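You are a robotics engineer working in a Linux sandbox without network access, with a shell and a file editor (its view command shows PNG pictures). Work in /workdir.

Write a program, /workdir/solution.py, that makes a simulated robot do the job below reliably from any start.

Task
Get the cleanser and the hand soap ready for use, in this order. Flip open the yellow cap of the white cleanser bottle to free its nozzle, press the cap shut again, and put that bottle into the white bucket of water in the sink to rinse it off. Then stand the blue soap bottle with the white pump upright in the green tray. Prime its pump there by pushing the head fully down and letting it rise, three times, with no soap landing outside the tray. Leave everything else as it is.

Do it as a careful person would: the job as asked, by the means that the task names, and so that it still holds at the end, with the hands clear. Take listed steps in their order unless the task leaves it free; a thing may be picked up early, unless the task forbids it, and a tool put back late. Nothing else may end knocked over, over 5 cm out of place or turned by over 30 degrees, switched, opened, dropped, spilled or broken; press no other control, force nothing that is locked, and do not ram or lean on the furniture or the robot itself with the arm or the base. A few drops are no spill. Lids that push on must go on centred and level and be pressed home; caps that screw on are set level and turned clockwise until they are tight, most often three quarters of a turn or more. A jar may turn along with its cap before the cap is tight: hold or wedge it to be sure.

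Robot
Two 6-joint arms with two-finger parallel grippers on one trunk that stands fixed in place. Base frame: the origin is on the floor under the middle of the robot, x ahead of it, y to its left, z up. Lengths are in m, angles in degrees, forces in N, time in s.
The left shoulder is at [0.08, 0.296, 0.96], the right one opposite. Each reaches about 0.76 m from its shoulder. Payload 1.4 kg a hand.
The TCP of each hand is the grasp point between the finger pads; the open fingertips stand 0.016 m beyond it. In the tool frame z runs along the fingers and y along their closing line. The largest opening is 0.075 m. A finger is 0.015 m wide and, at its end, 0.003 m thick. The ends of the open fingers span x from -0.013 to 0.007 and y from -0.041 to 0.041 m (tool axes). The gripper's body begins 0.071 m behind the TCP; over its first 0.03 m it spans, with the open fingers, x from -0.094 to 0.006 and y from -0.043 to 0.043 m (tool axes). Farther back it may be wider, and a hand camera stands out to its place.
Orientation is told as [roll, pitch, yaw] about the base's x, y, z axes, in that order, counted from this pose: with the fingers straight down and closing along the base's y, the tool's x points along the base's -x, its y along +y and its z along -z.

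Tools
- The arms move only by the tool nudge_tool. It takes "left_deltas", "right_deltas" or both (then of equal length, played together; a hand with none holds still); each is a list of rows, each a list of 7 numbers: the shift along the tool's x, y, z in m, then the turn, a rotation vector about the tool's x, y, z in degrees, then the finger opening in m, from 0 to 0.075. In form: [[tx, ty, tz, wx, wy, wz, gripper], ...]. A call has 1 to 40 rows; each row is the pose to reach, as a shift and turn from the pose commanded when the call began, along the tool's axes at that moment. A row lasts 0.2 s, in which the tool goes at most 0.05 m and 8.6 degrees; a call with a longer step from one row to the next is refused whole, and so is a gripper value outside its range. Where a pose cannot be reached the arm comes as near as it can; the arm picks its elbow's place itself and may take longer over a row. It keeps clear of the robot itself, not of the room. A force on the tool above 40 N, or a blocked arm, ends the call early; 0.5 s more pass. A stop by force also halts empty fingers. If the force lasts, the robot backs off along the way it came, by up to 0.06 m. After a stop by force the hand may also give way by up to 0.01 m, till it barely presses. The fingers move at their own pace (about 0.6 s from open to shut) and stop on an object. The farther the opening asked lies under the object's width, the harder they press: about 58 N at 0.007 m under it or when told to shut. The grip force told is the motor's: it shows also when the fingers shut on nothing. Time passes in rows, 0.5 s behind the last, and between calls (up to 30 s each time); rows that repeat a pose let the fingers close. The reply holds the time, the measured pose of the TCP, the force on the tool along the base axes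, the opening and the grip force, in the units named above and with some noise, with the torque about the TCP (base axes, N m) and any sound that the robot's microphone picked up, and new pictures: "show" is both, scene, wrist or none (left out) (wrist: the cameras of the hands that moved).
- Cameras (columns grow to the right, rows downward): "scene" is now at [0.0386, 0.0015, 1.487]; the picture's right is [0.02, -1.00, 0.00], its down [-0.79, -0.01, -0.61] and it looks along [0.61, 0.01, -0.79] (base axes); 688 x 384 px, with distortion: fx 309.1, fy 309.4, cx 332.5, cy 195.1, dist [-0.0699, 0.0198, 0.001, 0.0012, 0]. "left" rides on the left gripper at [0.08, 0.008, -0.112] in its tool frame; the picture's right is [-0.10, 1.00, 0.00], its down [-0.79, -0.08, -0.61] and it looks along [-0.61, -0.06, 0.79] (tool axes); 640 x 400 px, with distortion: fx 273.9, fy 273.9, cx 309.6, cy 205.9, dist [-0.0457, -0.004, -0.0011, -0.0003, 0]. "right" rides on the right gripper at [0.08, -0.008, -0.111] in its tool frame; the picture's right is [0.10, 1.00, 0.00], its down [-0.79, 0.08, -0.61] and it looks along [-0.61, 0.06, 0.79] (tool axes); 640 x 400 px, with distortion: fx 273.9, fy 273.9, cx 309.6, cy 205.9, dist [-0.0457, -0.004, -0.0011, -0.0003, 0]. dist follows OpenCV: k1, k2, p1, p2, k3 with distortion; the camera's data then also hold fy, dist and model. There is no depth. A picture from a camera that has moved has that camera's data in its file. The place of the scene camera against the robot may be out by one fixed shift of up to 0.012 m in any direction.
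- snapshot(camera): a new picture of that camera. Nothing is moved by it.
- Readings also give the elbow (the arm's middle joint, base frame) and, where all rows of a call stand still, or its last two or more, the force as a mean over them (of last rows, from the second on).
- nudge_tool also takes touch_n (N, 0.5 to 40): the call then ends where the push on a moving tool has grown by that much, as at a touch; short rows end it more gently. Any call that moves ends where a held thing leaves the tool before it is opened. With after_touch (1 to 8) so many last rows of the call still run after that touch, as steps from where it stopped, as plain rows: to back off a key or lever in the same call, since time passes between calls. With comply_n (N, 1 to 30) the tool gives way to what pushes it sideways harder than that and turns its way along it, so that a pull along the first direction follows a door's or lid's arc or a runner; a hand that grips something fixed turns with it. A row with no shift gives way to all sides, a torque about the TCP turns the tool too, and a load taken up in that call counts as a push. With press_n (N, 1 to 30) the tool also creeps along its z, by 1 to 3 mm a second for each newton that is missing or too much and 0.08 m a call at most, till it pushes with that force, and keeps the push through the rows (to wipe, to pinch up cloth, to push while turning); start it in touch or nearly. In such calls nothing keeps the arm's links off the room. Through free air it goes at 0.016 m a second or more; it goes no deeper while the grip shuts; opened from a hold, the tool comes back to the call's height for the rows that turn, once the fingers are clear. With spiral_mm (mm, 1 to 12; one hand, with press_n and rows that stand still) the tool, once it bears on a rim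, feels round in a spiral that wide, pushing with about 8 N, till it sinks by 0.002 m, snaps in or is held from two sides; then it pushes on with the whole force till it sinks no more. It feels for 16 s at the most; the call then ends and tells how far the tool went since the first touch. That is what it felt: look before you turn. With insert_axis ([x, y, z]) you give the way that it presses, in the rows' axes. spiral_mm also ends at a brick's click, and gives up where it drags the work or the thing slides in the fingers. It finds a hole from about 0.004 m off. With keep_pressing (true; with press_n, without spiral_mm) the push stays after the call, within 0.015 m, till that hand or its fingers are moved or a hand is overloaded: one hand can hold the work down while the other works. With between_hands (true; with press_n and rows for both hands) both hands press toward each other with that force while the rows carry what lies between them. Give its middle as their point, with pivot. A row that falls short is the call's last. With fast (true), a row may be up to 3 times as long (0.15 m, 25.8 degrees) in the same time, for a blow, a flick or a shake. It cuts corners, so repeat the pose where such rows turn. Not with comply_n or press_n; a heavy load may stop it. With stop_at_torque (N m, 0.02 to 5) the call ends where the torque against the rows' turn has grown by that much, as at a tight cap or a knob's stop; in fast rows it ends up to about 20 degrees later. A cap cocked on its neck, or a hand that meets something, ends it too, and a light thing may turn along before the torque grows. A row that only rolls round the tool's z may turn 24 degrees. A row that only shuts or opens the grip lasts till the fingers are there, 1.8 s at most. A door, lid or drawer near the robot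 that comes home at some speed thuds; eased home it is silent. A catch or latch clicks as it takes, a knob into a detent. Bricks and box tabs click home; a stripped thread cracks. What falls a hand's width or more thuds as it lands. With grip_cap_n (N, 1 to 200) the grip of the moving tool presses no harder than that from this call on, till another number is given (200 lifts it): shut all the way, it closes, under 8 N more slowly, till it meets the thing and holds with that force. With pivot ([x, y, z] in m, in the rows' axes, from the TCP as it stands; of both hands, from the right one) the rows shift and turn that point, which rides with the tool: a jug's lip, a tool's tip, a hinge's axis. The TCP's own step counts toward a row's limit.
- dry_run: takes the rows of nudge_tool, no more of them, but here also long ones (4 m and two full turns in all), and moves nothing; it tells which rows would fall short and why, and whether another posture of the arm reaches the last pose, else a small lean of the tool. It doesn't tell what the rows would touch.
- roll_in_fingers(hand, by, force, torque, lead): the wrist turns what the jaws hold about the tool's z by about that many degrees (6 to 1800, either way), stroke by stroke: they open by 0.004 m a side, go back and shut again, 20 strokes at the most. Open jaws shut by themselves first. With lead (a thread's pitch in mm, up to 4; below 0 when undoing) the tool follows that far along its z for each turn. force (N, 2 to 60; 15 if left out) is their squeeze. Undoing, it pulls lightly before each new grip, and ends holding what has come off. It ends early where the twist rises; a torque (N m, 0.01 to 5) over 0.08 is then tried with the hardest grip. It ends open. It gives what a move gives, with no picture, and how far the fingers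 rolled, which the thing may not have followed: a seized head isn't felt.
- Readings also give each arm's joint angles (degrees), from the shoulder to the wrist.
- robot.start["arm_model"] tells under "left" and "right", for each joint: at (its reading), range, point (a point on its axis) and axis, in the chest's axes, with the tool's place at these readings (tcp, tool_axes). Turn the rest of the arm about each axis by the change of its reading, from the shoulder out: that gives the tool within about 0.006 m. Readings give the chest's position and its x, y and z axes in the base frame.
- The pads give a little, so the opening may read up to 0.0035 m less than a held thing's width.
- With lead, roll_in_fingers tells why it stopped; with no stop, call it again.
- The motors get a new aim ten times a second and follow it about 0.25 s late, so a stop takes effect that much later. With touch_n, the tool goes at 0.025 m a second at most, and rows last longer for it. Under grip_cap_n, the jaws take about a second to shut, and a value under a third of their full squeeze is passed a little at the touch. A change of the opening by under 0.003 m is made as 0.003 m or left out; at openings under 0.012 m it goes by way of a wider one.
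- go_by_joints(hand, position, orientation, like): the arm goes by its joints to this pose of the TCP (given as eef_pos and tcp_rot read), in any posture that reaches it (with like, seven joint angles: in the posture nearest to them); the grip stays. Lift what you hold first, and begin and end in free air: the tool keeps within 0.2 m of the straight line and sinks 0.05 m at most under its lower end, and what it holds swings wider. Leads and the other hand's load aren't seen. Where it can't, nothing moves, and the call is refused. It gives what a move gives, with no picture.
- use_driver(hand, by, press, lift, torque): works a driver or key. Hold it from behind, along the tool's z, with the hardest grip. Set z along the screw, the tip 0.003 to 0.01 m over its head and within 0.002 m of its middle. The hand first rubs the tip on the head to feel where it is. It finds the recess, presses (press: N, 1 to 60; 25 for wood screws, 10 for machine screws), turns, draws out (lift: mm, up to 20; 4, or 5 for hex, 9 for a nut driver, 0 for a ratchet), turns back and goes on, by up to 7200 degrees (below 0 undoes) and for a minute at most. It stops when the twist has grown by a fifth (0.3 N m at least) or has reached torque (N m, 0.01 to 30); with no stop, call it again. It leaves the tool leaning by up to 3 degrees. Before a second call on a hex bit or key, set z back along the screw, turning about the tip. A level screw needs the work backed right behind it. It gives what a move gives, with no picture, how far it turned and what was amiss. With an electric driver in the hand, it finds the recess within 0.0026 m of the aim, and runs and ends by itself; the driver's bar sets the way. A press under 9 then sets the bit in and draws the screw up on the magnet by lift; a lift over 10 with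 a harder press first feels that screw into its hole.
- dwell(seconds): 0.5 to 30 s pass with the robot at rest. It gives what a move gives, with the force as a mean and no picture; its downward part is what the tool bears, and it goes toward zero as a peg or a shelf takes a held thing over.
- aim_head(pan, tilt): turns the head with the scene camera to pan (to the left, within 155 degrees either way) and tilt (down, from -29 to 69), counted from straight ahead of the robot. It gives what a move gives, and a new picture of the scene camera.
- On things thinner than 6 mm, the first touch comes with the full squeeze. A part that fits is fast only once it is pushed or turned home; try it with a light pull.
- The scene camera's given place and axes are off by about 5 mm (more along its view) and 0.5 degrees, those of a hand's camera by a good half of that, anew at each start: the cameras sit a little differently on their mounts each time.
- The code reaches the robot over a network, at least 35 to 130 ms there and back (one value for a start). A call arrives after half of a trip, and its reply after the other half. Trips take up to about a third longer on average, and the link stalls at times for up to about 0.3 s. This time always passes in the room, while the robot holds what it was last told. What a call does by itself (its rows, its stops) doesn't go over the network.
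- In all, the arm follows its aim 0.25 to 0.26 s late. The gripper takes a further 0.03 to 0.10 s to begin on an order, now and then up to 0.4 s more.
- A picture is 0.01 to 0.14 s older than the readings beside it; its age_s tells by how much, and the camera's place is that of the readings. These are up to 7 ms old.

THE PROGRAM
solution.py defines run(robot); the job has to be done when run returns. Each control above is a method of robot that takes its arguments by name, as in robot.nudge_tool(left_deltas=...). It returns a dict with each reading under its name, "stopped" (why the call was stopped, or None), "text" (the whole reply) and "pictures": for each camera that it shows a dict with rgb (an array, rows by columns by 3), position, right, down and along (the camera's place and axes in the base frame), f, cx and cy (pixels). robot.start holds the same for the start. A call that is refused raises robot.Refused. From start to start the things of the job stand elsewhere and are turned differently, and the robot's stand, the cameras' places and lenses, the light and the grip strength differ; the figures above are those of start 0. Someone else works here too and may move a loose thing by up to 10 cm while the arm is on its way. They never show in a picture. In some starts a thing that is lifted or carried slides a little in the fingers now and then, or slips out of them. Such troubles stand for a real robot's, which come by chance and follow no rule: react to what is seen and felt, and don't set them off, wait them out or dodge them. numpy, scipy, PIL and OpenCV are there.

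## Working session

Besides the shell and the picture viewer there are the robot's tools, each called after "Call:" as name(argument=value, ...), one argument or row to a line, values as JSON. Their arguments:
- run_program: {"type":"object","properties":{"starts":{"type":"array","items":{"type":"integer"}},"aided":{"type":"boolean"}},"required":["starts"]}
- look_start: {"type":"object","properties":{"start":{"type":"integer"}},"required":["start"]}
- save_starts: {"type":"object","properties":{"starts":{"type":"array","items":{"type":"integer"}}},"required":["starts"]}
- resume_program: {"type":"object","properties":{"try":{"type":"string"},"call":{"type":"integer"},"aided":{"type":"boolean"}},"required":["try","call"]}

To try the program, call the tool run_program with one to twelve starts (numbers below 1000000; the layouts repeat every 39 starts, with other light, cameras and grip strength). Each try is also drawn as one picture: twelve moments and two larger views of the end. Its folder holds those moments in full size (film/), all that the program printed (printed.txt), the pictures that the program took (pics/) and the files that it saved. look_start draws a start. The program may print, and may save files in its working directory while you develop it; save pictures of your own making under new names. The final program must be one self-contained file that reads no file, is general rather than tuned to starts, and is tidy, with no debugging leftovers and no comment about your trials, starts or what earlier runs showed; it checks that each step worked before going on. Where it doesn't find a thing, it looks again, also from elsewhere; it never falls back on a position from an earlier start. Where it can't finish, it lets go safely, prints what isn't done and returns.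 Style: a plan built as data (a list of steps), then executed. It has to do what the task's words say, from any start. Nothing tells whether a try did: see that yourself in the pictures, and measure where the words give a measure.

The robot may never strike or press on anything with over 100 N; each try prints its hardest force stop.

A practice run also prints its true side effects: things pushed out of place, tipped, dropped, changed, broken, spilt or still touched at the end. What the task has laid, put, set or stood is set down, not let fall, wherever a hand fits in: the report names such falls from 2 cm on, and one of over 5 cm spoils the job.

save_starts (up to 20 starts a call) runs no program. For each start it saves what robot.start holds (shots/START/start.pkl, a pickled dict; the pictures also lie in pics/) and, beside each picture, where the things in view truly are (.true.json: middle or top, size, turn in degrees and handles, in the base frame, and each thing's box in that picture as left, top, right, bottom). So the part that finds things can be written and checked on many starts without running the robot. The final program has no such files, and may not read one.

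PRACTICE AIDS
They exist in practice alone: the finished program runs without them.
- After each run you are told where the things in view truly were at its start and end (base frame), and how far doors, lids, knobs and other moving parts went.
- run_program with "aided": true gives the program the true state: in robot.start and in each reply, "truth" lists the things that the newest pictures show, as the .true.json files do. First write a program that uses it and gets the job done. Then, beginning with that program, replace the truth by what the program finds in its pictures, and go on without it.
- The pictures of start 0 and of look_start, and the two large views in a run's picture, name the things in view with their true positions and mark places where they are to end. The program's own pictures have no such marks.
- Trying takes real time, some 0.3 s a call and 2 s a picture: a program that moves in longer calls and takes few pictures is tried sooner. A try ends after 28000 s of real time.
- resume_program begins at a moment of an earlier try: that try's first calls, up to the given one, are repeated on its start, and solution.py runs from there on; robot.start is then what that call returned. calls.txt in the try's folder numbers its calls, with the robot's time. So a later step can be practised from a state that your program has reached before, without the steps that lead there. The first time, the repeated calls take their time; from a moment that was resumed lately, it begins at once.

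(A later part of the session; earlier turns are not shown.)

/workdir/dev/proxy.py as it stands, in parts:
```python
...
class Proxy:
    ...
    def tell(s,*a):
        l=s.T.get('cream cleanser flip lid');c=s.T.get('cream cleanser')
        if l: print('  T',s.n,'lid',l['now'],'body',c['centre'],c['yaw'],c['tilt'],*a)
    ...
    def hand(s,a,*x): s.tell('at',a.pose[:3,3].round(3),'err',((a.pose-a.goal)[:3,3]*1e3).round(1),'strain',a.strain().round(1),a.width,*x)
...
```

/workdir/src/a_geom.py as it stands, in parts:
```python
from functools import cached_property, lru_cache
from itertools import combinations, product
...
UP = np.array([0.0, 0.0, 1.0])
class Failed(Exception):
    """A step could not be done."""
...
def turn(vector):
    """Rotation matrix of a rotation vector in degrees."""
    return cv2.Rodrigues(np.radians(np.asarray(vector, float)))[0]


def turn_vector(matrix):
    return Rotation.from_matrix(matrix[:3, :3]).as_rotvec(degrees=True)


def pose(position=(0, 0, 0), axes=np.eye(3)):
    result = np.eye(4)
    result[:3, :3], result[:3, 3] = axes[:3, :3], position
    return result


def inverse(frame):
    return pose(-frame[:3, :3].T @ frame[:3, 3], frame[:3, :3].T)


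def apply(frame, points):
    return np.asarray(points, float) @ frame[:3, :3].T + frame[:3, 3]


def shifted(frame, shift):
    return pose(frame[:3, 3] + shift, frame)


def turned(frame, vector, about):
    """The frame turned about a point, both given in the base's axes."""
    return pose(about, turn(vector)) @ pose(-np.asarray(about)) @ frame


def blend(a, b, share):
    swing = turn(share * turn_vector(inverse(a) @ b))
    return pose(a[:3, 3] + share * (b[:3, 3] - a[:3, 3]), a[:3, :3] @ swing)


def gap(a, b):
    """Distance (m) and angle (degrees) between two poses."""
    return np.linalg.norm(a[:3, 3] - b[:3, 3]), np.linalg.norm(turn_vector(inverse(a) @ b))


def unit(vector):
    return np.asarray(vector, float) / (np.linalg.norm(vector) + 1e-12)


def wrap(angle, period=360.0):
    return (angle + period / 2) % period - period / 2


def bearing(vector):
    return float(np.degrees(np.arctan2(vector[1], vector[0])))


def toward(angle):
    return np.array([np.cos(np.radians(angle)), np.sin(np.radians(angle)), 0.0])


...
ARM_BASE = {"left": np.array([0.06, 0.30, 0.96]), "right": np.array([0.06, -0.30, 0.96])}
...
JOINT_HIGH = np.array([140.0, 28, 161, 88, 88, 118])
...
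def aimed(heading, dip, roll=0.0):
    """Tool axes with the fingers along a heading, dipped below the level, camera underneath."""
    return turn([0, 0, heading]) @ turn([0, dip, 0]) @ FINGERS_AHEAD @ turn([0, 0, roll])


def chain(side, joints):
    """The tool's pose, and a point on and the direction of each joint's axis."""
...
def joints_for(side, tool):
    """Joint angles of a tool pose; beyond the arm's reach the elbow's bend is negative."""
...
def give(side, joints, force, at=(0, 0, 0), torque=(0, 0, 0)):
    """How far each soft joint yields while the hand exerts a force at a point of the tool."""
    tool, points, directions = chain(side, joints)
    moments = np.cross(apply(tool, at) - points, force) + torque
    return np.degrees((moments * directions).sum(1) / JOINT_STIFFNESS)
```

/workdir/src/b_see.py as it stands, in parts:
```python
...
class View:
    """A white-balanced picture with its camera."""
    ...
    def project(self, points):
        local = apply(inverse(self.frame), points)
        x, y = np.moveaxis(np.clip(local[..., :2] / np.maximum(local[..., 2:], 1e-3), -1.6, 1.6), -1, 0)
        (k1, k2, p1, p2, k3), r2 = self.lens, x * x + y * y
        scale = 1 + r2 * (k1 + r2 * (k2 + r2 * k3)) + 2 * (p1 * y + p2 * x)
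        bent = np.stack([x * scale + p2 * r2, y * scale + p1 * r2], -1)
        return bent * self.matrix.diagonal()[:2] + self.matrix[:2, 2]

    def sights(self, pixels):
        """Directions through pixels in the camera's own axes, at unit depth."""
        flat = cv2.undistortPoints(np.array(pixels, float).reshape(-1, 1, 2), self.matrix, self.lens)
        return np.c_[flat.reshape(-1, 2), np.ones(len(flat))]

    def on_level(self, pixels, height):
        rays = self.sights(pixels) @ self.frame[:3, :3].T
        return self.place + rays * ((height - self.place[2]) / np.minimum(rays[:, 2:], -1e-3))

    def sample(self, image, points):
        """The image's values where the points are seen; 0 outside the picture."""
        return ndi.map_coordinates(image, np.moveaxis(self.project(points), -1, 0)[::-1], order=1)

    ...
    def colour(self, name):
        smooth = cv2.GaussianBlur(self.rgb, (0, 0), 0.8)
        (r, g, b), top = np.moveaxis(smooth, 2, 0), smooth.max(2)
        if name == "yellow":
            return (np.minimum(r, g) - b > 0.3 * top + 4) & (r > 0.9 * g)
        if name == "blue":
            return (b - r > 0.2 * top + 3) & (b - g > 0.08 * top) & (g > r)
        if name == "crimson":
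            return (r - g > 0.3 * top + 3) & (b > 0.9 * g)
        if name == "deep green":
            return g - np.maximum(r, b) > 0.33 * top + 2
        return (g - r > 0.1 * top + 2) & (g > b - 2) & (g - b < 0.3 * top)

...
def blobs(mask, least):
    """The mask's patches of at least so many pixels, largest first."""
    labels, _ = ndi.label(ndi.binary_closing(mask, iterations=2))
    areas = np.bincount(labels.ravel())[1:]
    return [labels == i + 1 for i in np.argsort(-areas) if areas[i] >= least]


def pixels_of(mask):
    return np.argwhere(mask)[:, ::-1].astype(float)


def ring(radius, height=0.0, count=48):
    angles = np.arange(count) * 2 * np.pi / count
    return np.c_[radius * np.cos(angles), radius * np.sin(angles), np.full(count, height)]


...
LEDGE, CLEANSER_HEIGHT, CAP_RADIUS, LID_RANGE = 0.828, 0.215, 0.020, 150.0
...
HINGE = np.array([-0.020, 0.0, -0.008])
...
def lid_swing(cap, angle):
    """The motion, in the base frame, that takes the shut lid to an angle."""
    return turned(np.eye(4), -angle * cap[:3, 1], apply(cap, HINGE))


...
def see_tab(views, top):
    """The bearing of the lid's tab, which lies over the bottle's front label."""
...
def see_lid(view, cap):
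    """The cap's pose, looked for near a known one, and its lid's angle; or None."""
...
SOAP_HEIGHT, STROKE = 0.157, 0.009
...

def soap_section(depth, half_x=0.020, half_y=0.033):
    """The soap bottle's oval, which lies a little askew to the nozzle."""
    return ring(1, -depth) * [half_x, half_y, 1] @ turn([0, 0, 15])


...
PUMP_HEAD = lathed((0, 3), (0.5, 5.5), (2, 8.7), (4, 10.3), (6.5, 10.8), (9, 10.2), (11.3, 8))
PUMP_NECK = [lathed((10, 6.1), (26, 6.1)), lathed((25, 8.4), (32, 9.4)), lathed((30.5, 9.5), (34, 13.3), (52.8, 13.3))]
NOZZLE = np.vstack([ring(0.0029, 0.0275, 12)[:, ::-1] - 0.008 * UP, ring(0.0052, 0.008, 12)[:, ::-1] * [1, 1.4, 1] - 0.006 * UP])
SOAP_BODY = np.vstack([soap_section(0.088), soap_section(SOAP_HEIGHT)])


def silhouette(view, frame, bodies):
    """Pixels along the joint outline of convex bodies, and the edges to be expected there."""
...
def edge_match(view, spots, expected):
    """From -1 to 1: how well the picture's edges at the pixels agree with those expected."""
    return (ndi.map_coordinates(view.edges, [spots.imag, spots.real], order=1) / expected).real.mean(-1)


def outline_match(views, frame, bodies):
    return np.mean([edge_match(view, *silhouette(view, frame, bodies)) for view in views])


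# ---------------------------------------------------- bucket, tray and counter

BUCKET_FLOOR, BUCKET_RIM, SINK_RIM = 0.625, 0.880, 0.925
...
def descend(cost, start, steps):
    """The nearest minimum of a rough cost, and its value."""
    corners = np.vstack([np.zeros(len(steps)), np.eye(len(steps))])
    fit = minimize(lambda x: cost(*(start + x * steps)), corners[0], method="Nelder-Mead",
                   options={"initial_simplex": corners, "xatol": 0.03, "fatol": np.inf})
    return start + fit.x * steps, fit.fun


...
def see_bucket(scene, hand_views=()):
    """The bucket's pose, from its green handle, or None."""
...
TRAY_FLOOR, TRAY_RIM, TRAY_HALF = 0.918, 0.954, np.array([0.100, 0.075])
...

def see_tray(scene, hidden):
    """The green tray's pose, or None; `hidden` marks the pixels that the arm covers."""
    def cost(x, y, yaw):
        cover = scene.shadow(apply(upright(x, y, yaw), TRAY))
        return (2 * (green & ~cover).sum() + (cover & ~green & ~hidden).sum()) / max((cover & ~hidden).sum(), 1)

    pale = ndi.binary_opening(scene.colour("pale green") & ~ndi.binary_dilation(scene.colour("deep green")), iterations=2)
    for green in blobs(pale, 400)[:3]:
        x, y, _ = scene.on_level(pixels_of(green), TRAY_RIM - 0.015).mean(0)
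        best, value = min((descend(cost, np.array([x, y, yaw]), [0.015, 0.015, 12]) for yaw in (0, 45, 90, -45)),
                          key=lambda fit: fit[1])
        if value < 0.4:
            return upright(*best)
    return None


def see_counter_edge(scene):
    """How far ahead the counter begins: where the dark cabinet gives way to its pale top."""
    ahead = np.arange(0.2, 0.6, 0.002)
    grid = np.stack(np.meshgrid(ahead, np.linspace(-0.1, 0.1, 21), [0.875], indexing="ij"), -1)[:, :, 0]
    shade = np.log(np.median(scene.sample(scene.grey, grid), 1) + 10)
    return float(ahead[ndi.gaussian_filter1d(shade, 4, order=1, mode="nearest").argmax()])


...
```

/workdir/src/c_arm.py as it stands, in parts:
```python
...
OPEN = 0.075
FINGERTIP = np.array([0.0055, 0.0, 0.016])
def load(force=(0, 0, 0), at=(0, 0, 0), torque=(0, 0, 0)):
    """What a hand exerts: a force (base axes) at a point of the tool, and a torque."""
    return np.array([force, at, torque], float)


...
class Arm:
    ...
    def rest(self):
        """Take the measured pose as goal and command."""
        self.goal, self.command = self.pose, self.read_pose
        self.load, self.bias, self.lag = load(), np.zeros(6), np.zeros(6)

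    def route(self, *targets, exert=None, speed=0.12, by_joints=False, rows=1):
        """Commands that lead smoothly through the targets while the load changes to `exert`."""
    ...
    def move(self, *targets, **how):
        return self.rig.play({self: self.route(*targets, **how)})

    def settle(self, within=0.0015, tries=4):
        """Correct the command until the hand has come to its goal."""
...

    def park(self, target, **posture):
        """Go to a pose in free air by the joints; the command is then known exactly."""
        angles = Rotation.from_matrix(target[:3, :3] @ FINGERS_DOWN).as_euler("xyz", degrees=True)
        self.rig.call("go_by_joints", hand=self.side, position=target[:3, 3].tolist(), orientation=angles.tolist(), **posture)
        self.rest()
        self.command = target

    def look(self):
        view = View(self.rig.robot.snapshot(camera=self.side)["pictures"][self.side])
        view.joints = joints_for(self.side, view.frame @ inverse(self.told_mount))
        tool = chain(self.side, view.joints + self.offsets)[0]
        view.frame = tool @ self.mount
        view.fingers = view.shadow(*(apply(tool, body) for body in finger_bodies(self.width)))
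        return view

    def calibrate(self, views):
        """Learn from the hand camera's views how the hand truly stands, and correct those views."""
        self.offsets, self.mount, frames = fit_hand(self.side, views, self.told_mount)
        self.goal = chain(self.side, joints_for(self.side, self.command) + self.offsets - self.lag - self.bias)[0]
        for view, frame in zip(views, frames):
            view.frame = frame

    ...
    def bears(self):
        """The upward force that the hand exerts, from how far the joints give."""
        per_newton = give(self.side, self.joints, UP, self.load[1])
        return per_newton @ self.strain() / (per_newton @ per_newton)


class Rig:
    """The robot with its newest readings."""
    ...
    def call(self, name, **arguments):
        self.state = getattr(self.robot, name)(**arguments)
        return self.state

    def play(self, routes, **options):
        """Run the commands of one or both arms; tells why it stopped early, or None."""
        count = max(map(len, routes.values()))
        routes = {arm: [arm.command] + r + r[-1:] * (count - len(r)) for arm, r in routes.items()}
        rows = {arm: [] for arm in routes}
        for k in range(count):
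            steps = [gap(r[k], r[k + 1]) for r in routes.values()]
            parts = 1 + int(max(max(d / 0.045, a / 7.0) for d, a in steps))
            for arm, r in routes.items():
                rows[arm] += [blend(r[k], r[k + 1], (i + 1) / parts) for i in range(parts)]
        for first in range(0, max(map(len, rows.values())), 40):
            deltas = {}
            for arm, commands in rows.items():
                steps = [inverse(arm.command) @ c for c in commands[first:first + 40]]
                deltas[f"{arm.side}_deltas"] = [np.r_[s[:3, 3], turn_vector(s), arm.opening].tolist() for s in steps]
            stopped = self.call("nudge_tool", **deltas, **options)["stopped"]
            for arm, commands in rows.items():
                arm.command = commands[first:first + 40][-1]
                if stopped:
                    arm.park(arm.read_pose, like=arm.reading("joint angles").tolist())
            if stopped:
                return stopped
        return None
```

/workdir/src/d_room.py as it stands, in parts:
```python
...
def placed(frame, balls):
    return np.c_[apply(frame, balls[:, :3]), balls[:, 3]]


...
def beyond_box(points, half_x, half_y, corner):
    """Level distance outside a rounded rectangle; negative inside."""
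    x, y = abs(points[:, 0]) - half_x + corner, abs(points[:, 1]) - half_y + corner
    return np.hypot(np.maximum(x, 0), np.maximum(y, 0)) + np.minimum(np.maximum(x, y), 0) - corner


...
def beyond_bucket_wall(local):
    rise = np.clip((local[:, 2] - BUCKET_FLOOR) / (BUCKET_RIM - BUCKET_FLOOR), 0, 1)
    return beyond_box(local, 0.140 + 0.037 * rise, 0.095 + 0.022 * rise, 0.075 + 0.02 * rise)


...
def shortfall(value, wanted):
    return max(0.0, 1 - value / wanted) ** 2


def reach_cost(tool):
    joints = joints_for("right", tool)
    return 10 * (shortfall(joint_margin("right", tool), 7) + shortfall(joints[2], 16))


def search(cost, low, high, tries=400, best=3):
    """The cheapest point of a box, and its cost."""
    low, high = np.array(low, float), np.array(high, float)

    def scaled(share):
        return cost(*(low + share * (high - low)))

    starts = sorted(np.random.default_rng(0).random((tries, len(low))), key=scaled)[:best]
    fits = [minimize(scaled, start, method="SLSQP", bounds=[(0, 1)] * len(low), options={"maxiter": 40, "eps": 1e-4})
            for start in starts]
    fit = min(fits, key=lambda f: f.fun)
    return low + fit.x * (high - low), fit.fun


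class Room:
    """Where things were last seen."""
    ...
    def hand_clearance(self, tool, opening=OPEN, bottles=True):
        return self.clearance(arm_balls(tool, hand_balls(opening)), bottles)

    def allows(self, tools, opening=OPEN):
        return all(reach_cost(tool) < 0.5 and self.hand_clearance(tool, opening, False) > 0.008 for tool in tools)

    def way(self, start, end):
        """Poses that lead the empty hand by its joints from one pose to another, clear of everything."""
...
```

View /workdir/pics/a.png

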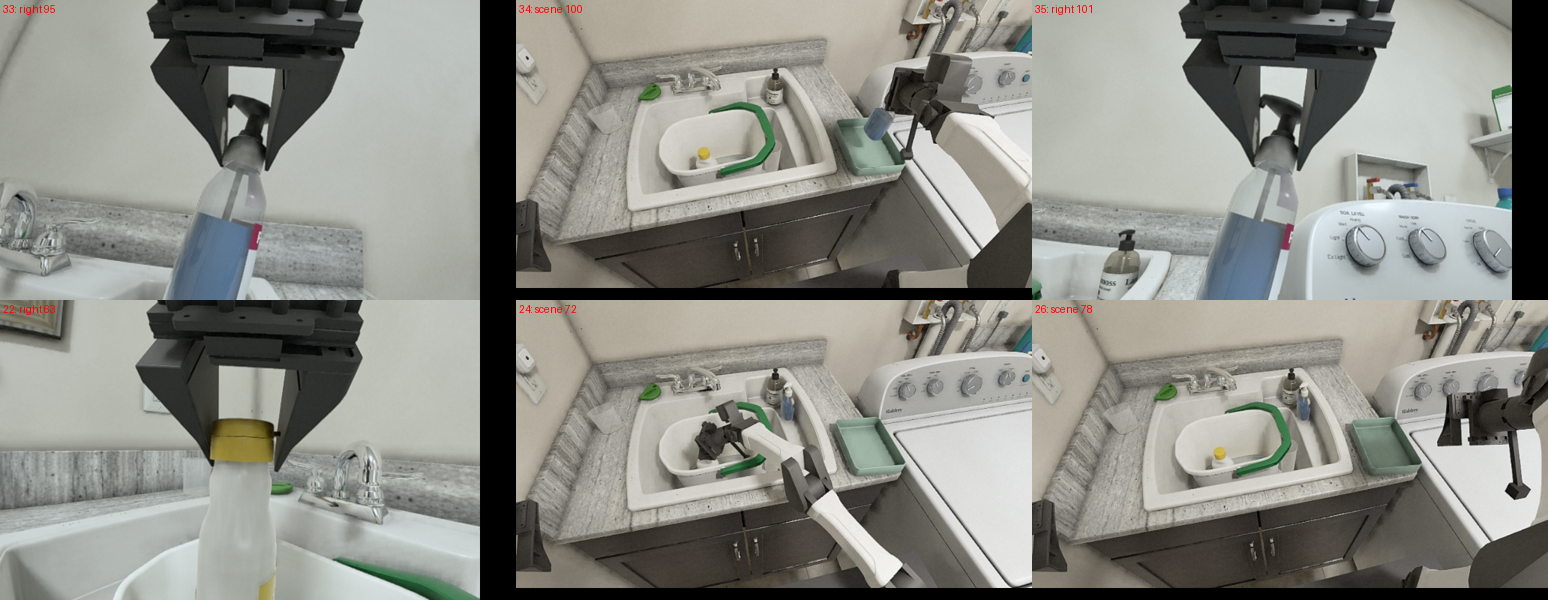

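```bash
cd /workdir && python3 - <<'E'
p='src/b_see.py'; s=open(p).read()
s=s.replace('''        if name == "crimson":
            return (r - g > 0.3 * top + 3) & (b > 0.9 * g)
''','''        if name == "crimson":
            return (r - g > 0.3 * top + 3) & (b > 0.9 * g)
        if name == "soap":
            return self.colour("blue") | self.colour("crimson")
''')
s=s.replace('''def ring(radius''','''def locate(views, colour, height, near=(0.62, -0.2), reach=0.32):
    """The place at a height where most of the views show a colour, or None."""
    steps = np.arange(-reach, reach, 0.003)
    grid = np.stack(np.meshgrid(near[0] + steps, near[1] + steps, [height]), -1)[:, :, 0]
    votes = ndi.gaussian_filter(np.mean([view.sample(1.0 * view.colour(colour), grid) for view in views], 0), 4)
    return grid.reshape(-1, 3)[votes.argmax()] if votes.max() > 0.3 else None


def ring(radius''')
s=s.replace('''@ turn([0, 0, 15])''','''@ turn([0, 0, 19])''')
s=s.replace('''def soap_section(depth, half_x=0.020, half_y=0.033):''','''def soap_section(depth, scale=1.0):''').replace('ring(1, -depth) * [half_x, half_y, 1]','ring(scale, -depth) * [0.020, 0.033, 1]')
s=s.replace('''soap_section(SOAP_HEIGHT)])
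''','''soap_section(SOAP_HEIGHT)])
SOAP_STRIPE = np.vstack([soap_section(depth)[17:32] for depth in (0.089, 0.093, 0.097)])
''')
s=s.replace('''# ---------------------------------------------------- bucket, tray and counter
''','''def pump_matches(view, pump, reach):
    """How well the pump matches at each shift in pixels from where it is expected."""
    size = 6 + int(reach * view.focal / np.linalg.norm(pump[:3, 3] - view.place))
    steps = np.arange(-size, size + 1)
    spots, expected = silhouette(view, pump, [PUMP_HEAD, *PUMP_NECK])
    return edge_match(view, (steps + 1j * steps[:, None])[..., None] + spots, expected), size


def see_pump(views, guess, reach=0.025):
    """The pump's pose near a guess and where each view alone puts it, or None."""
    middle = apply(guess, [0, 0, -0.03])
    steps = np.arange(-reach, reach, 0.001)
    shifts = np.array(list(product(steps, steps, np.arange(-0.006, 0.0061, 0.001))))
    tables, scores = [pump_matches(view, guess, reach) for view in views], -30 * (shifts ** 2).sum(1)
    cells = [(view.project(middle + shifts) - view.project(middle) + size)[:, ::-1] for view, (_, size) in zip(views, tables)]
    for (table, _), cell in zip(tables, cells):
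        scores += ndi.map_coordinates(ndi.maximum_filter(table, 5) + 0.3 * table, cell.T, order=1) / len(views)
    normal, pull, sightings = 0.02 * np.eye(3), np.zeros(3), []
    for view, (table, size), cell in zip(views, tables, cells):
        around = cell[scores.argmax()] + np.array(list(product(np.arange(-4, 4.1, 0.25), repeat=2)))
        matches = ndi.map_coordinates(table, around.T)
        PX.match.append(round(matches.max(), 2))  # DEV
        if matches.max() > 0.24:
            ray = unit(view.frame[:3, :3] @ view.sights(view.project(middle) + around[matches.argmax(), ::-1] - size)[0])
            across = np.eye(3) - np.outer(ray, ray)
            normal, pull = normal + across, pull + across @ (view.place - middle)
            sightings.append((view, guess[:3, 3] + across @ (view.place - middle)))
    return (shifted(guess, np.linalg.solve(normal, pull)), sightings) if 2 * len(sightings) > len(views) else None


def see_nozzle(sightings):
    """The nozzle's bearing, from its outline and the label's crimson stripe on the opposite side."""
    bearings, scores = np.arange(0, 360, 4), np.zeros(90)
    for view, top in sightings:
        stripe = 1.0 * view.colour("crimson") - view.colour("blue")
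        for k, angle in enumerate(bearings):
            pump = pose(top, turn([0, 0, angle]))
            facing = (SOAP_STRIPE[:, :2] * [2, 1]) @ apply(inverse(pump), view.place)[:2] > 0
            scores[k] += (outline_match([view], pump, [PUMP_HEAD, NOZZLE]) + outline_match([view], pump, [SOAP_BODY])
                          + 0.3 * (facing * view.sample(stripe, apply(pump, SOAP_STRIPE))).mean())
    return float(bearings[ndi.gaussian_filter1d(scores, 1, mode="wrap").argmax()])


def see_held_soap(view, pump, heading):
    """The pump's pose once the bottle has leant sideways or slid in the fingers."""
    def posed(lean, slide, aside=0.0):
        leant = turned(pump, lean * toward(heading), apply(pump, [0, 0, -0.043]))
        return shifted(leant @ pose(-slide * UP), aside * toward(heading + 90))

    def cost(*how):
        frame = posed(*how)
        filled = view.sample(soap, apply(frame, soap_section(0.094, 0.85))).mean()
        return -outline_match([view], frame, [PUMP_HEAD, *PUMP_NECK, SOAP_BODY]) - 0.5 * filled + 0.001 * abs(how[0])

    soap = ndi.gaussian_filter(1.0 * view.colour("soap"), 2)
    start = min(product(np.arange(-24, 25, 2), np.arange(-0.004, 0.03, 0.002), [0]), key=lambda how: cost(*how))
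    return posed(*descend(cost, np.array(start), [1, 0.001, 0.001])[0])


def see_stroke(view, pump):
    """How far the pump's head stands below its risen place, or None where no pump is seen."""
    shifts = np.array(list(product(np.arange(-16, 16.1, 0.5), repeat=2))) @ [1, 1j]
    best = []
    for depth in np.arange(0, STROKE + 0.0011, 0.0005):
        spots, expected = silhouette(view, pump, [PUMP_HEAD - depth * UP, PUMP_NECK[0] - depth * UP, *PUMP_NECK[1:]])
        best.append((edge_match(view, shifts[:, None] + spots[::2], expected[::2]).max(), depth))
    match, depth = max(best)
    PX.match.append(round(match, 2))  # DEV
    return depth if match > 0.22 else None


# ---------------------------------------------------- bucket, tray and counter
''')
open(p,'w').write(s)

p='src/c_arm.py'; s=open(p).read()
s=s.replace('''        self.load, self.bias, self.lag = load(), np.zeros(6), np.zeros(6)
''','''        self.load, self.bias, self.lag = load(), np.zeros(6), np.zeros(6)
''')
a=s.index('    def play(')
s=s[:a]+'''    def play(self, routes, **options):
        """Run the commands of one or both arms."""
        count = max(map(len, routes.values()))
        routes = {arm: [arm.command] + r + r[-1:] * (count - len(r)) for arm, r in routes.items()}
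        rows = {arm: [] for arm in routes}
        for k in range(count):
            steps = [gap(r[k], r[k + 1]) for r in routes.values()]
            parts = 1 + int(max(max(d / 0.048, a / 8.0) for d, a in steps))
            for arm, r in routes.items():
                rows[arm] += [blend(r[k], r[k + 1], (i + 1) / parts) for i in range(parts)]
        for first in range(0, max(map(len, rows.values())), 40):
            deltas = {}
            for arm, commands in rows.items():
                steps = [inverse(arm.command) @ c for c in commands[first:first + 40]]
                deltas[f"{arm.side}_deltas"] = [np.r_[s[:3, 3], turn_vector(s), arm.opening].tolist() for s in steps]
            stopped = self.call("nudge_tool", **deltas, **options)["stopped"]
            for arm, commands in rows.items():
                arm.command = commands[first:first + 40][-1]
                if stopped:
                    arm.rest()
            if stopped:
                raise Failed(stopped)
'''
s=s.replace('max(d / 0.048, a / 8.0)','max(d / 0.048, a / 7.2)')
s=s.replace("return self.rig.play({self: self.route(*targets, **how)})","self.rig.play({self: self.route(*targets, **how)})")
s=s.replace('''orientation=angles.tolist(), **posture)''','''orientation=angles.tolist())''').replace('def park(self, target, **posture):','def park(self, target):')
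open(p,'w').write(s)

p='src/d_room.py'; s=open(p).read()
s=s.replace('''def search(cost''','''def trailing(tool, exerted):
    """How far the hand stays behind its command under a load."""
    joints = joints_for("right", tool)
    return gap(chain("right", joints + give("right", joints, *exerted))[0], chain("right", joints)[0])[0]


def search(cost''')
open(p,'w').write(s)
E
cat > src/e_job.py <<'E'


# ----------------------------------------------------------------- the job

# Joint angles at which the hand camera overlooks the sink from well above it.
OVERLOOKS = [(-22, -100, 76, 66, 42, -50), (-5, -120, 100, 55, 20, 20), (8, -105, 80, 74, 8, -35),
             (35, -92, 72, 76, -8, 5), (38, -78, 54, 64, -40, 58), (30, -50, 28, 54, -10, -20),
             (16, -72, 44, 58, 2, 5)]
ASIDE = pose([0.30, -0.47, 1.10], aimed(-10, 50))
CLEANSER_WEIGHT, SOAP_WEIGHT = 7.0, 2.4
CLEANSER = np.array([(0, y, z, 0.024) for y, z in product((-0.017, 0.017), (-0.2, -0.16, -0.12, -0.08))])
LID_DIP, LID_SHUT, LID_OPEN = 16, 6, 125


def natural_heading(place):
    return bearing(place - ARM_BASE["right"])


def backed(tool, distance):
    return tool @ pose([0, 0, -distance])


def tip_at(place, axes):
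    return pose(place - axes @ FINGERTIP, axes)


def needed(thing, name):
    if thing is None:
        raise Failed(f"{name} is not seen")
    return thing


class Job:
    def __init__(self, robot):
        self.rig, self.room = Rig(robot), Room()
        self.arm = self.rig.right
        self.scene_shift = np.zeros(3)
        self.trail, self.weight = [], 0.0   # the way that a held thing has come, and its weight
        self.pump_force = 18.0

    # Moving about

    def go(self, target):
        self.arm.move(*self.room.way(self.arm.goal, target), speed=0.18, by_joints=True)

    def withdraw(self, distance):
        self.arm.move(shifted(self.arm.goal, -distance * toward(bearing(self.arm.goal[:3, 2]))))

    def take(self, grip, width, weight):
        self.arm.move(grip, speed=0.06)
        self.arm.settle()
        if abs(self.arm.grip(0) - width) > 0.008:
            raise Failed("the fingers missed the bottle")
        self.trail, self.weight = [grip], weight

    def lift(self, *way):
        arm = self.arm
        self.rig.play({arm: arm.route(exert=load(self.weight * UP)) + arm.route(*way)})
        self.trail += way
        PX.hand(arm, 'lifted')  # DEV
        if arm.bears() < 0.5 * self.weight:
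            raise Failed("the bottle did not come along")

    def set_down(self, *way, rows):
        """Carry the held thing along a way, then let its support take its weight."""
        arm = self.arm
        self.trail += way
        self.rig.play({arm: arm.route(*way, speed=0.3, rows=rows) + arm.route(exert=load(-0.5 * UP), rows=6)})
        PX.hand(arm, 'down')  # DEV

    def release(self, opening=OPEN):
        """Open by degrees, so that a leaning bottle comes upright between the fingers."""
        self.arm.grip(min(self.arm.width + 0.012, opening))
        self.arm.grip(opening)
        self.trail = []

    def let_go(self):
        """Put back whatever is held and take the hand clear."""
        arm = self.arm
        if self.trail:
            reached = int(np.argmin([gap(tool, arm.pose)[0] for tool in self.trail]))
            if arm.width > 0.01:
                self.rig.play({arm: arm.route(exert=load(self.weight * UP)) + arm.route(*self.trail[reached::-1], speed=0.14)
                               + arm.route(exert=load(), rows=5)})
                self.release()
            elif reached:
                arm.move(*self.trail[reached:0:-1])
            self.trail = []
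        arm.move(exert=load(), speed=0.05)
        if self.room.sink_front is not None:
            arm.grip(min(arm.width + 0.014, OPEN))
            if self.room.hand_clearance(arm.goal) < 0.015:
                arm.move(backed(arm.goal, 0.045))
            arm.opening = OPEN
            self.go(ASIDE)
            arm.park(ASIDE)

    # Looking

    def look_from_head(self):
        view = View(self.rig.call("aim_head", pan=-12, tilt=48)["pictures"]["scene"])
        view.frame = shifted(view.frame, self.scene_shift)
        return view

    def overlook(self):
        """A view from the head with the hand aside, and the hand camera's views from above."""
        scene, views = self.look_from_head(), []
        for joints in OVERLOOKS:
            self.arm.move(chain("right", joints)[0], speed=0.2, by_joints=True)
            views.append(self.arm.look())
        return scene, views

    def look_around(self, top, swings):
        """Views of a bottle's top from close by and from several sides, as steep as the arm allows."""
        views = []
        for heading in natural_heading(top) + np.array(swings):
            tools = (pose(top + 0.04 * UP - (0.04 + 0.005 * k) * toward(heading), aimed(heading, 56 - 2.5 * k))
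                     for k in range(18))
            tool = next((t for t in tools if reach_cost(t) == 0 and self.room.hand_clearance(t) > 0.02), None)
            if tool is not None:
                self.go(tool)
                views.append(self.arm.look())
        return views

    def survey(self):
        arm, room, rig = self.arm, self.room, self.rig
        rig.play({a: a.route(shifted(a.pose, max(1.07 - a.pose[2, 3], 0) * UP)) for a in (rig.left, rig.right)})
        rig.left.park(pose([0.22, 0.36, 1.07], aimed(15, 70)))
        arm.park(ASIDE)
        scene, views = self.overlook()
        arm.calibrate(views)
        level = LEDGE + CLEANSER_HEIGHT - 0.011
        middle = needed(locate(views, "yellow", level), "the cleanser")
        from_head = locate([scene], "yellow", level, middle, 0.04)
        if from_head is not None:
            self.scene_shift, scene.frame = self.scene_shift + middle - from_head, shifted(scene.frame, middle - from_head)
        room.sink_front, room.sink_side = see_counter_edge(scene) + 0.08, middle[1] - 0.042
        room.bucket, room.tray = see_bucket(scene, views), see_tray(scene)
        room.cap = pose(middle + 0.011 * UP)
        close = self.look_around(room.cap[:3, 3], (45, -40, 0))
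        arm.calibrate(views + close)
        room.bucket = see_bucket(scene, views + close)
        self.place_cap(close, views)

    def place_cap(self, close, views):
        tops = [top for top, _ in map(see_cap, close) if top is not None]
        if len(tops) < 2 or np.ptp(tops + [self.room.cap[:3, 3]], axis=0).max() > 0.02:
            raise Failed("the views of the cap disagree")
        top = np.mean(tops, 0)
        self.room.cap = pose(top, turn([0, 0, see_tab(views + close, top)]))
        PX.survey(self)  # DEV

    def find_cleanser(self, shut=True):
        scene, views = self.overlook()
        top = needed(locate([scene, *views], "yellow", LEDGE + CLEANSER_HEIGHT - 0.014), "the cleanser") + 0.014 * UP
        self.room.cap = pose(top, turn([0, 0, see_tab(views, top)]))
        if shut:
            self.place_cap(self.look_around(top, (45, -40, 0)), views)

    # The flip lid

    def hinge_heading(self):
        natural = natural_heading(self.room.cap[:3, 3])
        return natural + wrap(bearing(self.room.cap[:3, 1]) - natural, 180)

    def cap_grip(self, heading, dip):
        return tip_at(apply(self.room.cap, [0.001, 0, -0.028]) + 0.014 * toward(heading), aimed(heading, dip))

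    def lid_grip(self, angle):
        """The fingers across the lid, from its tab to its hinge side."""
        cap, axes = self.room.cap, aimed(self.hinge_heading(), LID_DIP)
        middle = apply(cap, [0.002, 0, HINGE[2]])
        return lid_swing(cap, angle) @ turned(pose(middle - 0.006 * axes[:, 0], axes), 6 * cap[:3, 1], middle)

    def lid_fork(self, angle):
        """The fingers on either face of the raised lid."""
        cap, heading = self.room.cap, self.hinge_heading()
        place = apply(lid_swing(cap, 90) @ cap, [0.004, 0, -0.005]) + 0.007 * toward(heading)
        return lid_swing(cap, angle - 90) @ tip_at(place, aimed(heading, LID_DIP))

    def lid_press(self, angle):
        """The shut fingertips on the lid's top."""
        cap, heading = self.room.cap, self.hinge_heading()
        return tip_at(apply(lid_swing(cap, angle) @ cap, [0.005, 0, 0]) + 0.002 * toward(heading), aimed(heading, 25))

    def lid_angle(self):
        """Look at the lid; the cap's place is corrected too, mostly across the line of sight."""
        view = self.arm.look()
        cap, angle = needed(see_lid(view, self.room.cap), "the cap")
        shift, sight = (cap - self.room.cap)[:3, 3], unit(cap[:3, 3] - view.place)
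        PX.tell('seen %.1f' % angle, (shift * 1e3).round(1), 'err', ((self.arm.pose - self.arm.goal)[:3, 3] * 1e3).round(1), self.arm.width)  # DEV
        if np.linalg.norm(shift) > 0.015:
            raise Failed("the cleanser is not where it was")
        self.room.cap = shifted(cap, -0.7 * (shift @ sight) * sight)
        return angle

    def face_cleanser(self):
        """Turn the bottle on the spot where the hand cannot work along its hinge."""
        room, natural = self.room, natural_heading(self.room.cap[:3, 3])
        askew = self.hinge_heading() - natural
        if abs(askew) < 20 or abs(askew) < 48 and room.allows(
                [self.lid_grip(0), self.lid_grip(70), self.lid_fork(40), self.lid_fork(155)], 0.056):
            return
        grips = [self.cap_grip(natural + share * askew, LID_DIP) for share in np.linspace(0.5, -0.4, 7)]
        self.go(backed(grips[0], 0.06))
        self.lid_angle()
        self.take(grips[0], 2 * CAP_RADIUS, CLEANSER_WEIGHT)
        self.arm.move(exert=load(0.8 * CLEANSER_WEIGHT * UP))
        self.set_down(*grips[1:], rows=16)
        self.release()
        self.withdraw(0.06)
        self.place_cap(self.look_around(room.cap[:3, 3], (-45, 45, 0)), [])

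    def fork_lid(self):
        """Slip the fingers over the raised lid; gives its angle."""
        arm = self.arm
        arm.move(backed(self.lid_fork(self.lid_angle()), 0.035))
        angle = self.lid_angle()
        arm.opening = 0.03
        arm.move(self.lid_fork(angle), speed=0.04)
        arm.settle()
        arm.grip(0.015)
        return angle

    def open_cap(self):
        arm = self.arm
        self.face_cleanser()
        self.go(backed(self.lid_grip(0), 0.05))
        if self.lid_angle() < 45:
            arm.move(self.lid_grip(0))
            angle = self.lid_angle()
            angle = 0 if angle < LID_SHUT else angle
            arm.move(self.lid_grip(angle))
            arm.settle(0.001)
            arm.grip(0)
            arm.move(*map(self.lid_grip, np.linspace(angle, 70, 15)), speed=0.06)
            arm.grip(0.056)
            self.withdraw(0.045)
            if self.lid_angle() < 45:
                raise Failed("the lid did not come up")
        arm.move(*map(self.lid_fork, np.linspace(self.fork_lid(), LID_RANGE + 6, 12)), speed=0.08)
        if self.lid_angle() < LID_OPEN:
            raise Failed("the lid is not wide open")

    def shut_cap(self):
        arm = self.arm
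        if arm.opening == OPEN:
            self.go(backed(self.lid_grip(0), 0.05))
            if self.lid_angle() > 55:
                self.fork_lid()
        if arm.opening < OPEN:
            arm.move(*map(self.lid_fork, np.linspace(self.lid_angle(), 40, 14)), speed=0.08)
            self.withdraw(0.04)
        arm.opening = 0.0
        arm.move(shifted(self.lid_press(90), -0.04 * toward(self.hinge_heading())))
        angle = self.lid_angle()
        if angle > 65:
            raise Failed("the lid did not swing back")
        arm.move(self.lid_press(angle + 30))
        arm.settle()
        arm.move(*map(self.lid_press, np.linspace(angle + 20, 0, 10)), speed=0.03)
        for force in (5, 11):
            arm.move(exert=load(-force * UP, FINGERTIP), speed=0.03)
            arm.move(exert=load(), speed=0.05)
            if self.lid_angle() < LID_SHUT:
                break
        arm.move(shifted(arm.goal, 0.025 * UP))
        arm.grip(OPEN)
        if self.lid_angle() > LID_SHUT:
            raise Failed("the lid is not shut")

    # The bucket

    def way_into_bucket(self):
        """The hand's poses from the grip on the ledge to the bucket's floor."""
        room, hinge = self.room, self.hinge_heading()

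        def tool_at(rise, dip, x, y, heading, lean):
            low = self.cap_grip(hinge, dip)[2, 3] - LEDGE + BUCKET_FLOOR
            return pose([x, y, low + rise], aimed(heading, dip + lean))

        def cost(rise, dip, *where):
            tool = tool_at(rise, dip, *where)
            bottle = placed(inverse(room.bucket) @ tool @ inverse(self.cap_grip(hinge, dip)) @ room.cap, CLEANSER)
            to_wall = (-beyond_bucket_wall(bottle) - bottle[:, 3]).min()
            return (shortfall(room.hand_clearance(tool, 0.055, False), 0.03) + reach_cost(tool)
                    + 0.3 * shortfall(to_wall, 0.012 + 0.08 * rise) + (where[3] / 14) ** 4)

        def lift_cost(x, y, heading, lean):
            tool = tool_at(rises[-1], dip, x, y, heading, lean)
            excess = max(0, trailing(tool, load(CLEANSER_WEIGHT * UP)) - 0.06)
            return reach_cost(tool) + (lean / 20) ** 4 + (excess / 0.006) ** 2

        def next_to(where, span, price):
            return search(lambda *new: price(*new) + 0.1 * (((new - where) / span) ** 2).sum(),
                          where - span, where + span, tries=20, best=1)[0]

        x, y = room.bucket[:2, 3]
        (dip, *where), value = search(lambda d, *w: cost(0, d, *w) + reach_cost(self.cap_grip(hinge, d)) + ((d - 30) / 60) ** 2,
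                                      [12, x - 0.15, y - 0.15, -10, -8], [40, x + 0.1, y + 0.15, 85, 8], tries=1500, best=6)
        rises, tools = [0, 0.02, 0.04, 0.06, 0.08, 0.105, 0.14, 0.19, 0.25, 0.305], [tool_at(0, dip, *where)]
        print('bucket plan dip %.0f' % dip, np.round(where, 3), 'cost %.2f' % value, 'clear %.3f' % room.hand_clearance(tools[0], 0.055, False))  # DEV
        for before, rise in zip(rises, rises[1:]):
            where = next_to(np.array(where), np.array([1, 1, 400, 250]) * (rise - before), partial(cost, rise, dip))
            tools.append(tool_at(rise, dip, *where))
        grip = self.cap_grip(hinge, dip)
        lifted = next_to(np.r_[grip[:2, 3], hinge, 0], np.array([0.05, 0.02, 12, 16]), lift_cost)
        return [grip, tool_at(rises[-1], dip, *lifted), *tools[::-1]]

    def check_bucket(self):
        bucket = needed(see_bucket(self.look_from_head()), "the bucket")
        distance, angle = gap(bucket, needed(self.room.bucket, "the bucket"))
        print('bucket check %.3f %.1f' % (distance, angle))  # DEV
        if distance > 0.02 or angle > 8:
            raise Failed("the bucket is not where it was")

    def cleanser_in_bucket(self, scene):
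        spots = [scene.on_level(pixels_of(patch), BUCKET_RIM).mean(0) for patch in blobs(scene.colour("yellow"), 15)]
        return any(beyond_bucket_wall(apply(inverse(self.room.bucket), [spot]))[0] < 0 for spot in spots)

    def find_bucket(self):
        self.room.bucket = needed(see_bucket(*self.overlook()), "the bucket")
        self.go(ASIDE)
        if self.cleanser_in_bucket(self.look_from_head()):
            self.room.cap = None
        else:
            self.find_cleanser()

    def rinse(self):
        arm, room = self.arm, self.room
        if room.cap is not None:
            self.check_bucket()
            grip, lifted, *descent = self.way_into_bucket()
            if gap(arm.goal, grip)[0] > 0.08:
                self.go(backed(grip, 0.06))
                self.lid_angle()
            self.take(grip, 2 * CAP_RADIUS, CLEANSER_WEIGHT)
            self.lift(lifted)
            self.check_bucket()
            self.set_down(*descent, rows=30)
            arm.look(); PX.hand(arm, 'in bucket')  # DEV
            if arm.pose[2, 3] - descent[-1][2, 3] > 0.03:
                raise Failed("the bottle did not reach the bucket's floor")
            self.release(0.065)
            room.cap = None
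            arm.move(exert=load())
            arm.move(*descent[-2::-1], speed=0.08)
            arm.opening = OPEN
            self.go(ASIDE)
        if not self.cleanser_in_bucket(self.look_from_head()):
            raise Failed("the cleanser is not in the bucket")

    # The soap

    def find_soap(self, floor=LEDGE):
        room, level = self.room, floor + 0.055
        middle = locate([self.look_from_head()], "soap", level)
        if middle is None:
            middle = needed(locate(self.overlook()[1], "soap", level), "the soap")
        room.pump = pose([*middle[:2], floor + SOAP_HEIGHT])
        PX.soap(self, 'from head')  # DEV
        self.place_pump((-35, 35, 0))

    def place_pump(self, swings):
        room, top = self.room, self.room.pump[:3, 3]
        views = self.look_around(top, swings)
        middle = needed(locate(views, "soap", top[2] - 0.09, top, 0.06), "the soap")
        pump, sightings = needed(see_pump(views, pose(middle + 0.09 * UP)), "the soap's pump")
        room.pump = pose(pump[:3, 3], turn([0, 0, see_nozzle(sightings)]))
        PX.soap(self, 'placed', 'rough', ((middle - pump[:3, 3])[:2] * 1e3).round())  # DEV

    def sight_pump(self):
        self.room.pump = needed(see_pump([self.arm.look()], self.room.pump, 0.008), "the soap's pump")[0]
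        PX.soap(self, 'sighted')  # DEV

    def collar_grip(self, heading, dip):
        return tip_at(apply(self.room.pump, [0, 0, -0.051]) + 0.009 * toward(heading), aimed(heading, dip))

    def collar_cost(self, heading, dip):
        """The cost of a grip on the pump's collar: tight places, and a finger that meets the nozzle."""
        room, grip = self.room, self.collar_grip(heading, dip)
        x, y, z = apply(inverse(grip) @ room.pump, [0.026, 0, -0.012])
        caught = np.clip(min(x + 0.010 + 0.9 * (FINGERTIP[2] - z), abs(y) - 0.012), 0, 0.012)
        tight = sum(shortfall(room.hand_clearance(backed(grip, back), 0.06, False), 0.015) for back in (0, 0.045))
        return reach_cost(grip) + tight + 25 * caught + ((dip - 20) / 60) ** 2 + (heading / 200) ** 2

    def stand_soap(self):
        arm, room = self.arm, self.room
        room.sink_side = (room.sink_side + room.pump[1, 3] - 0.044) / 2
        (heading, dip), value = search(self.collar_cost, [-50, 5], [50, 40], tries=200)
        print('collar grip %.0f %.0f cost %.2f clear %.3f nozzle %.0f' % (heading, dip, value, room.hand_clearance(self.collar_grip(heading, dip), 0.06, False), wrap(bearing(room.pump[:3, 0]) - heading)))  # DEV
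        self.go(shifted(backed(self.collar_grip(heading, dip), 0.045), 0.02 * UP))
        self.sight_pump()
        arm.grip(0.06)
        grip = self.collar_grip(heading, dip)
        self.take(grip, 0.029, SOAP_WEIGHT)
        homeward = -toward(natural_heading(grip[:3, 3]))
        self.lift(shifted(grip, 0.02 * UP + 0.005 * homeward), shifted(grip, 0.16 * UP + 0.07 * homeward))
        pump = see_held_soap(arm.look(), arm.pose @ inverse(grip) @ room.pump, heading)
        PX.held(self, pump)  # DEV
        hold, room.pump = inverse(pump) @ arm.pose, None
        room.tray = needed(see_tray(self.look_from_head()), "the tray")
        PX.tray(self)  # DEV
        middle = room.tray[:3, 3]
        nozzle = bearing(pump[:3, 0]) + natural_heading(middle) - heading
        nearer = np.clip(middle[0] - 0.53, 0, 0.025) * toward(natural_heading(middle))
        pump = pose(middle - nearer - 0.015 * toward(nozzle) + (TRAY_FLOOR + SOAP_HEIGHT) * UP, turn([0, 0, nozzle]))
        self.set_down(shifted(pump @ hold, 0.07 * UP), pump @ hold, rows=22)
        arm.look(); PX.held(self, pump)  # DEV
        if arm.pose[2, 3] - arm.goal[2, 3] > 0.02:
            raise Failed("the bottle did not reach the tray's floor")
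        self.release()
        room.pump = pump
        arm.move(backed(arm.goal, 0.06), exert=load(), speed=0.06)
        self.check_soap()

    def check_soap(self):
        """The bottle stands upright in the tray, with its nozzle well inside the rim."""
        self.place_pump((30, -35, 0))
        spots = apply(inverse(self.room.tray) @ self.room.pump, [[0, 0, 0], [0.04, 0, 0]])
        if beyond_box(spots, *TRAY_HALF, 0.018).max() > -0.012:
            raise Failed("the soap would not land in the tray")

    def pump_press(self, heading, dip):
        """The slightly parted fingertips astride the domed head."""
        return tip_at(self.room.pump[:3, 3] - 0.002 * toward(heading), aimed(heading, dip))

    def press_cost(self, heading, dip):
        above = shifted(self.pump_press(heading, dip), 0.015 * UP)
        return (reach_cost(above) + shortfall(self.room.hand_clearance(above, 0.01, False), 0.04)
                + shortfall(JOINT_HIGH[3] - joints_for("right", above)[3], 13) + shortfall(dip, 38)
                + 10 * trailing(above, load(-self.pump_force * UP, FINGERTIP))
                + ((heading - natural_heading(above[:3, 3])) / 200) ** 2)

    def prime(self):
        """One stroke of the pump."""
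        arm, room = self.arm, self.room
        how, _ = search(self.press_cost, [-60, 30], [45, 55], tries=100, best=2)
        above = shifted(self.pump_press(*how), 0.015 * UP)
        if arm.opening == OPEN:
            self.go(above)
            arm.grip(0.010)
        self.sight_pump()
        touch = self.pump_press(*how)
        arm.move(shifted(touch, 0.003 * UP), speed=0.03)
        arm.settle(0.001)
        arm.move(touch, exert=load(-3 * UP, FINGERTIP), speed=0.02)
        e0 = inverse(pose(room.pump[:3, 3], turn([0, 0, how[0]]))) @ arm.pose  # DEV
        down = arm.route(shifted(touch, -0.015 * UP), exert=load(-(self.pump_force + 1) * UP, FINGERTIP), speed=0.04)
        self.rig.play({arm: down + down[-1:] * 2 + arm.route(exert=load(-(self.pump_force - 1) * UP, FINGERTIP))})
        pushed = see_stroke(arm.look(), room.pump)
        PX.press(self, how, pushed, e0)  # DEV
        self.rig.play({arm: arm.route(touch, exert=load(), speed=0.05) + arm.route(above, speed=0.03)})
        if needed(pushed, "the soap's pump") < STROKE - 0.0016:
            self.pump_force += 4
            raise Failed("the pump's head did not go fully down")
        risen = see_stroke(arm.look(), room.pump)
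        if needed(risen, "the soap's pump") > 0.002:
            raise Failed("the pump's head did not rise")

    def clear_hands(self):
        self.arm.opening = OPEN
        self.go(ASIDE)
E
sed -i 's/from functools import cached_property, lru_cache/from functools import cached_property, lru_cache, partial/' src/a_geom.py
python3 - <<'E'
p='/workdir/src/b_see.py'; s=open(p).read()
s=s.replace('''def see_tray(scene, hidden):
    """The green tray's pose, or None; `hidden` marks the pixels that the arm covers."""''','''def see_tray(scene):
    """The green tray's pose, or None."""''')
s=s.replace("(2 * (green & ~cover).sum() + (cover & ~green & ~hidden).sum()) / max((cover & ~hidden).sum(), 1)","(2 * (green & ~cover).sum() + (cover & ~green).sum()) / max(cover.sum(), 1)")
open(p,'w').write(s)
E
grep -n "def descend\|def upright" src/b_see.py
```

```text
343:def descend(cost, start, steps):
351:def upright(x, y, yaw, z=0.0):
```

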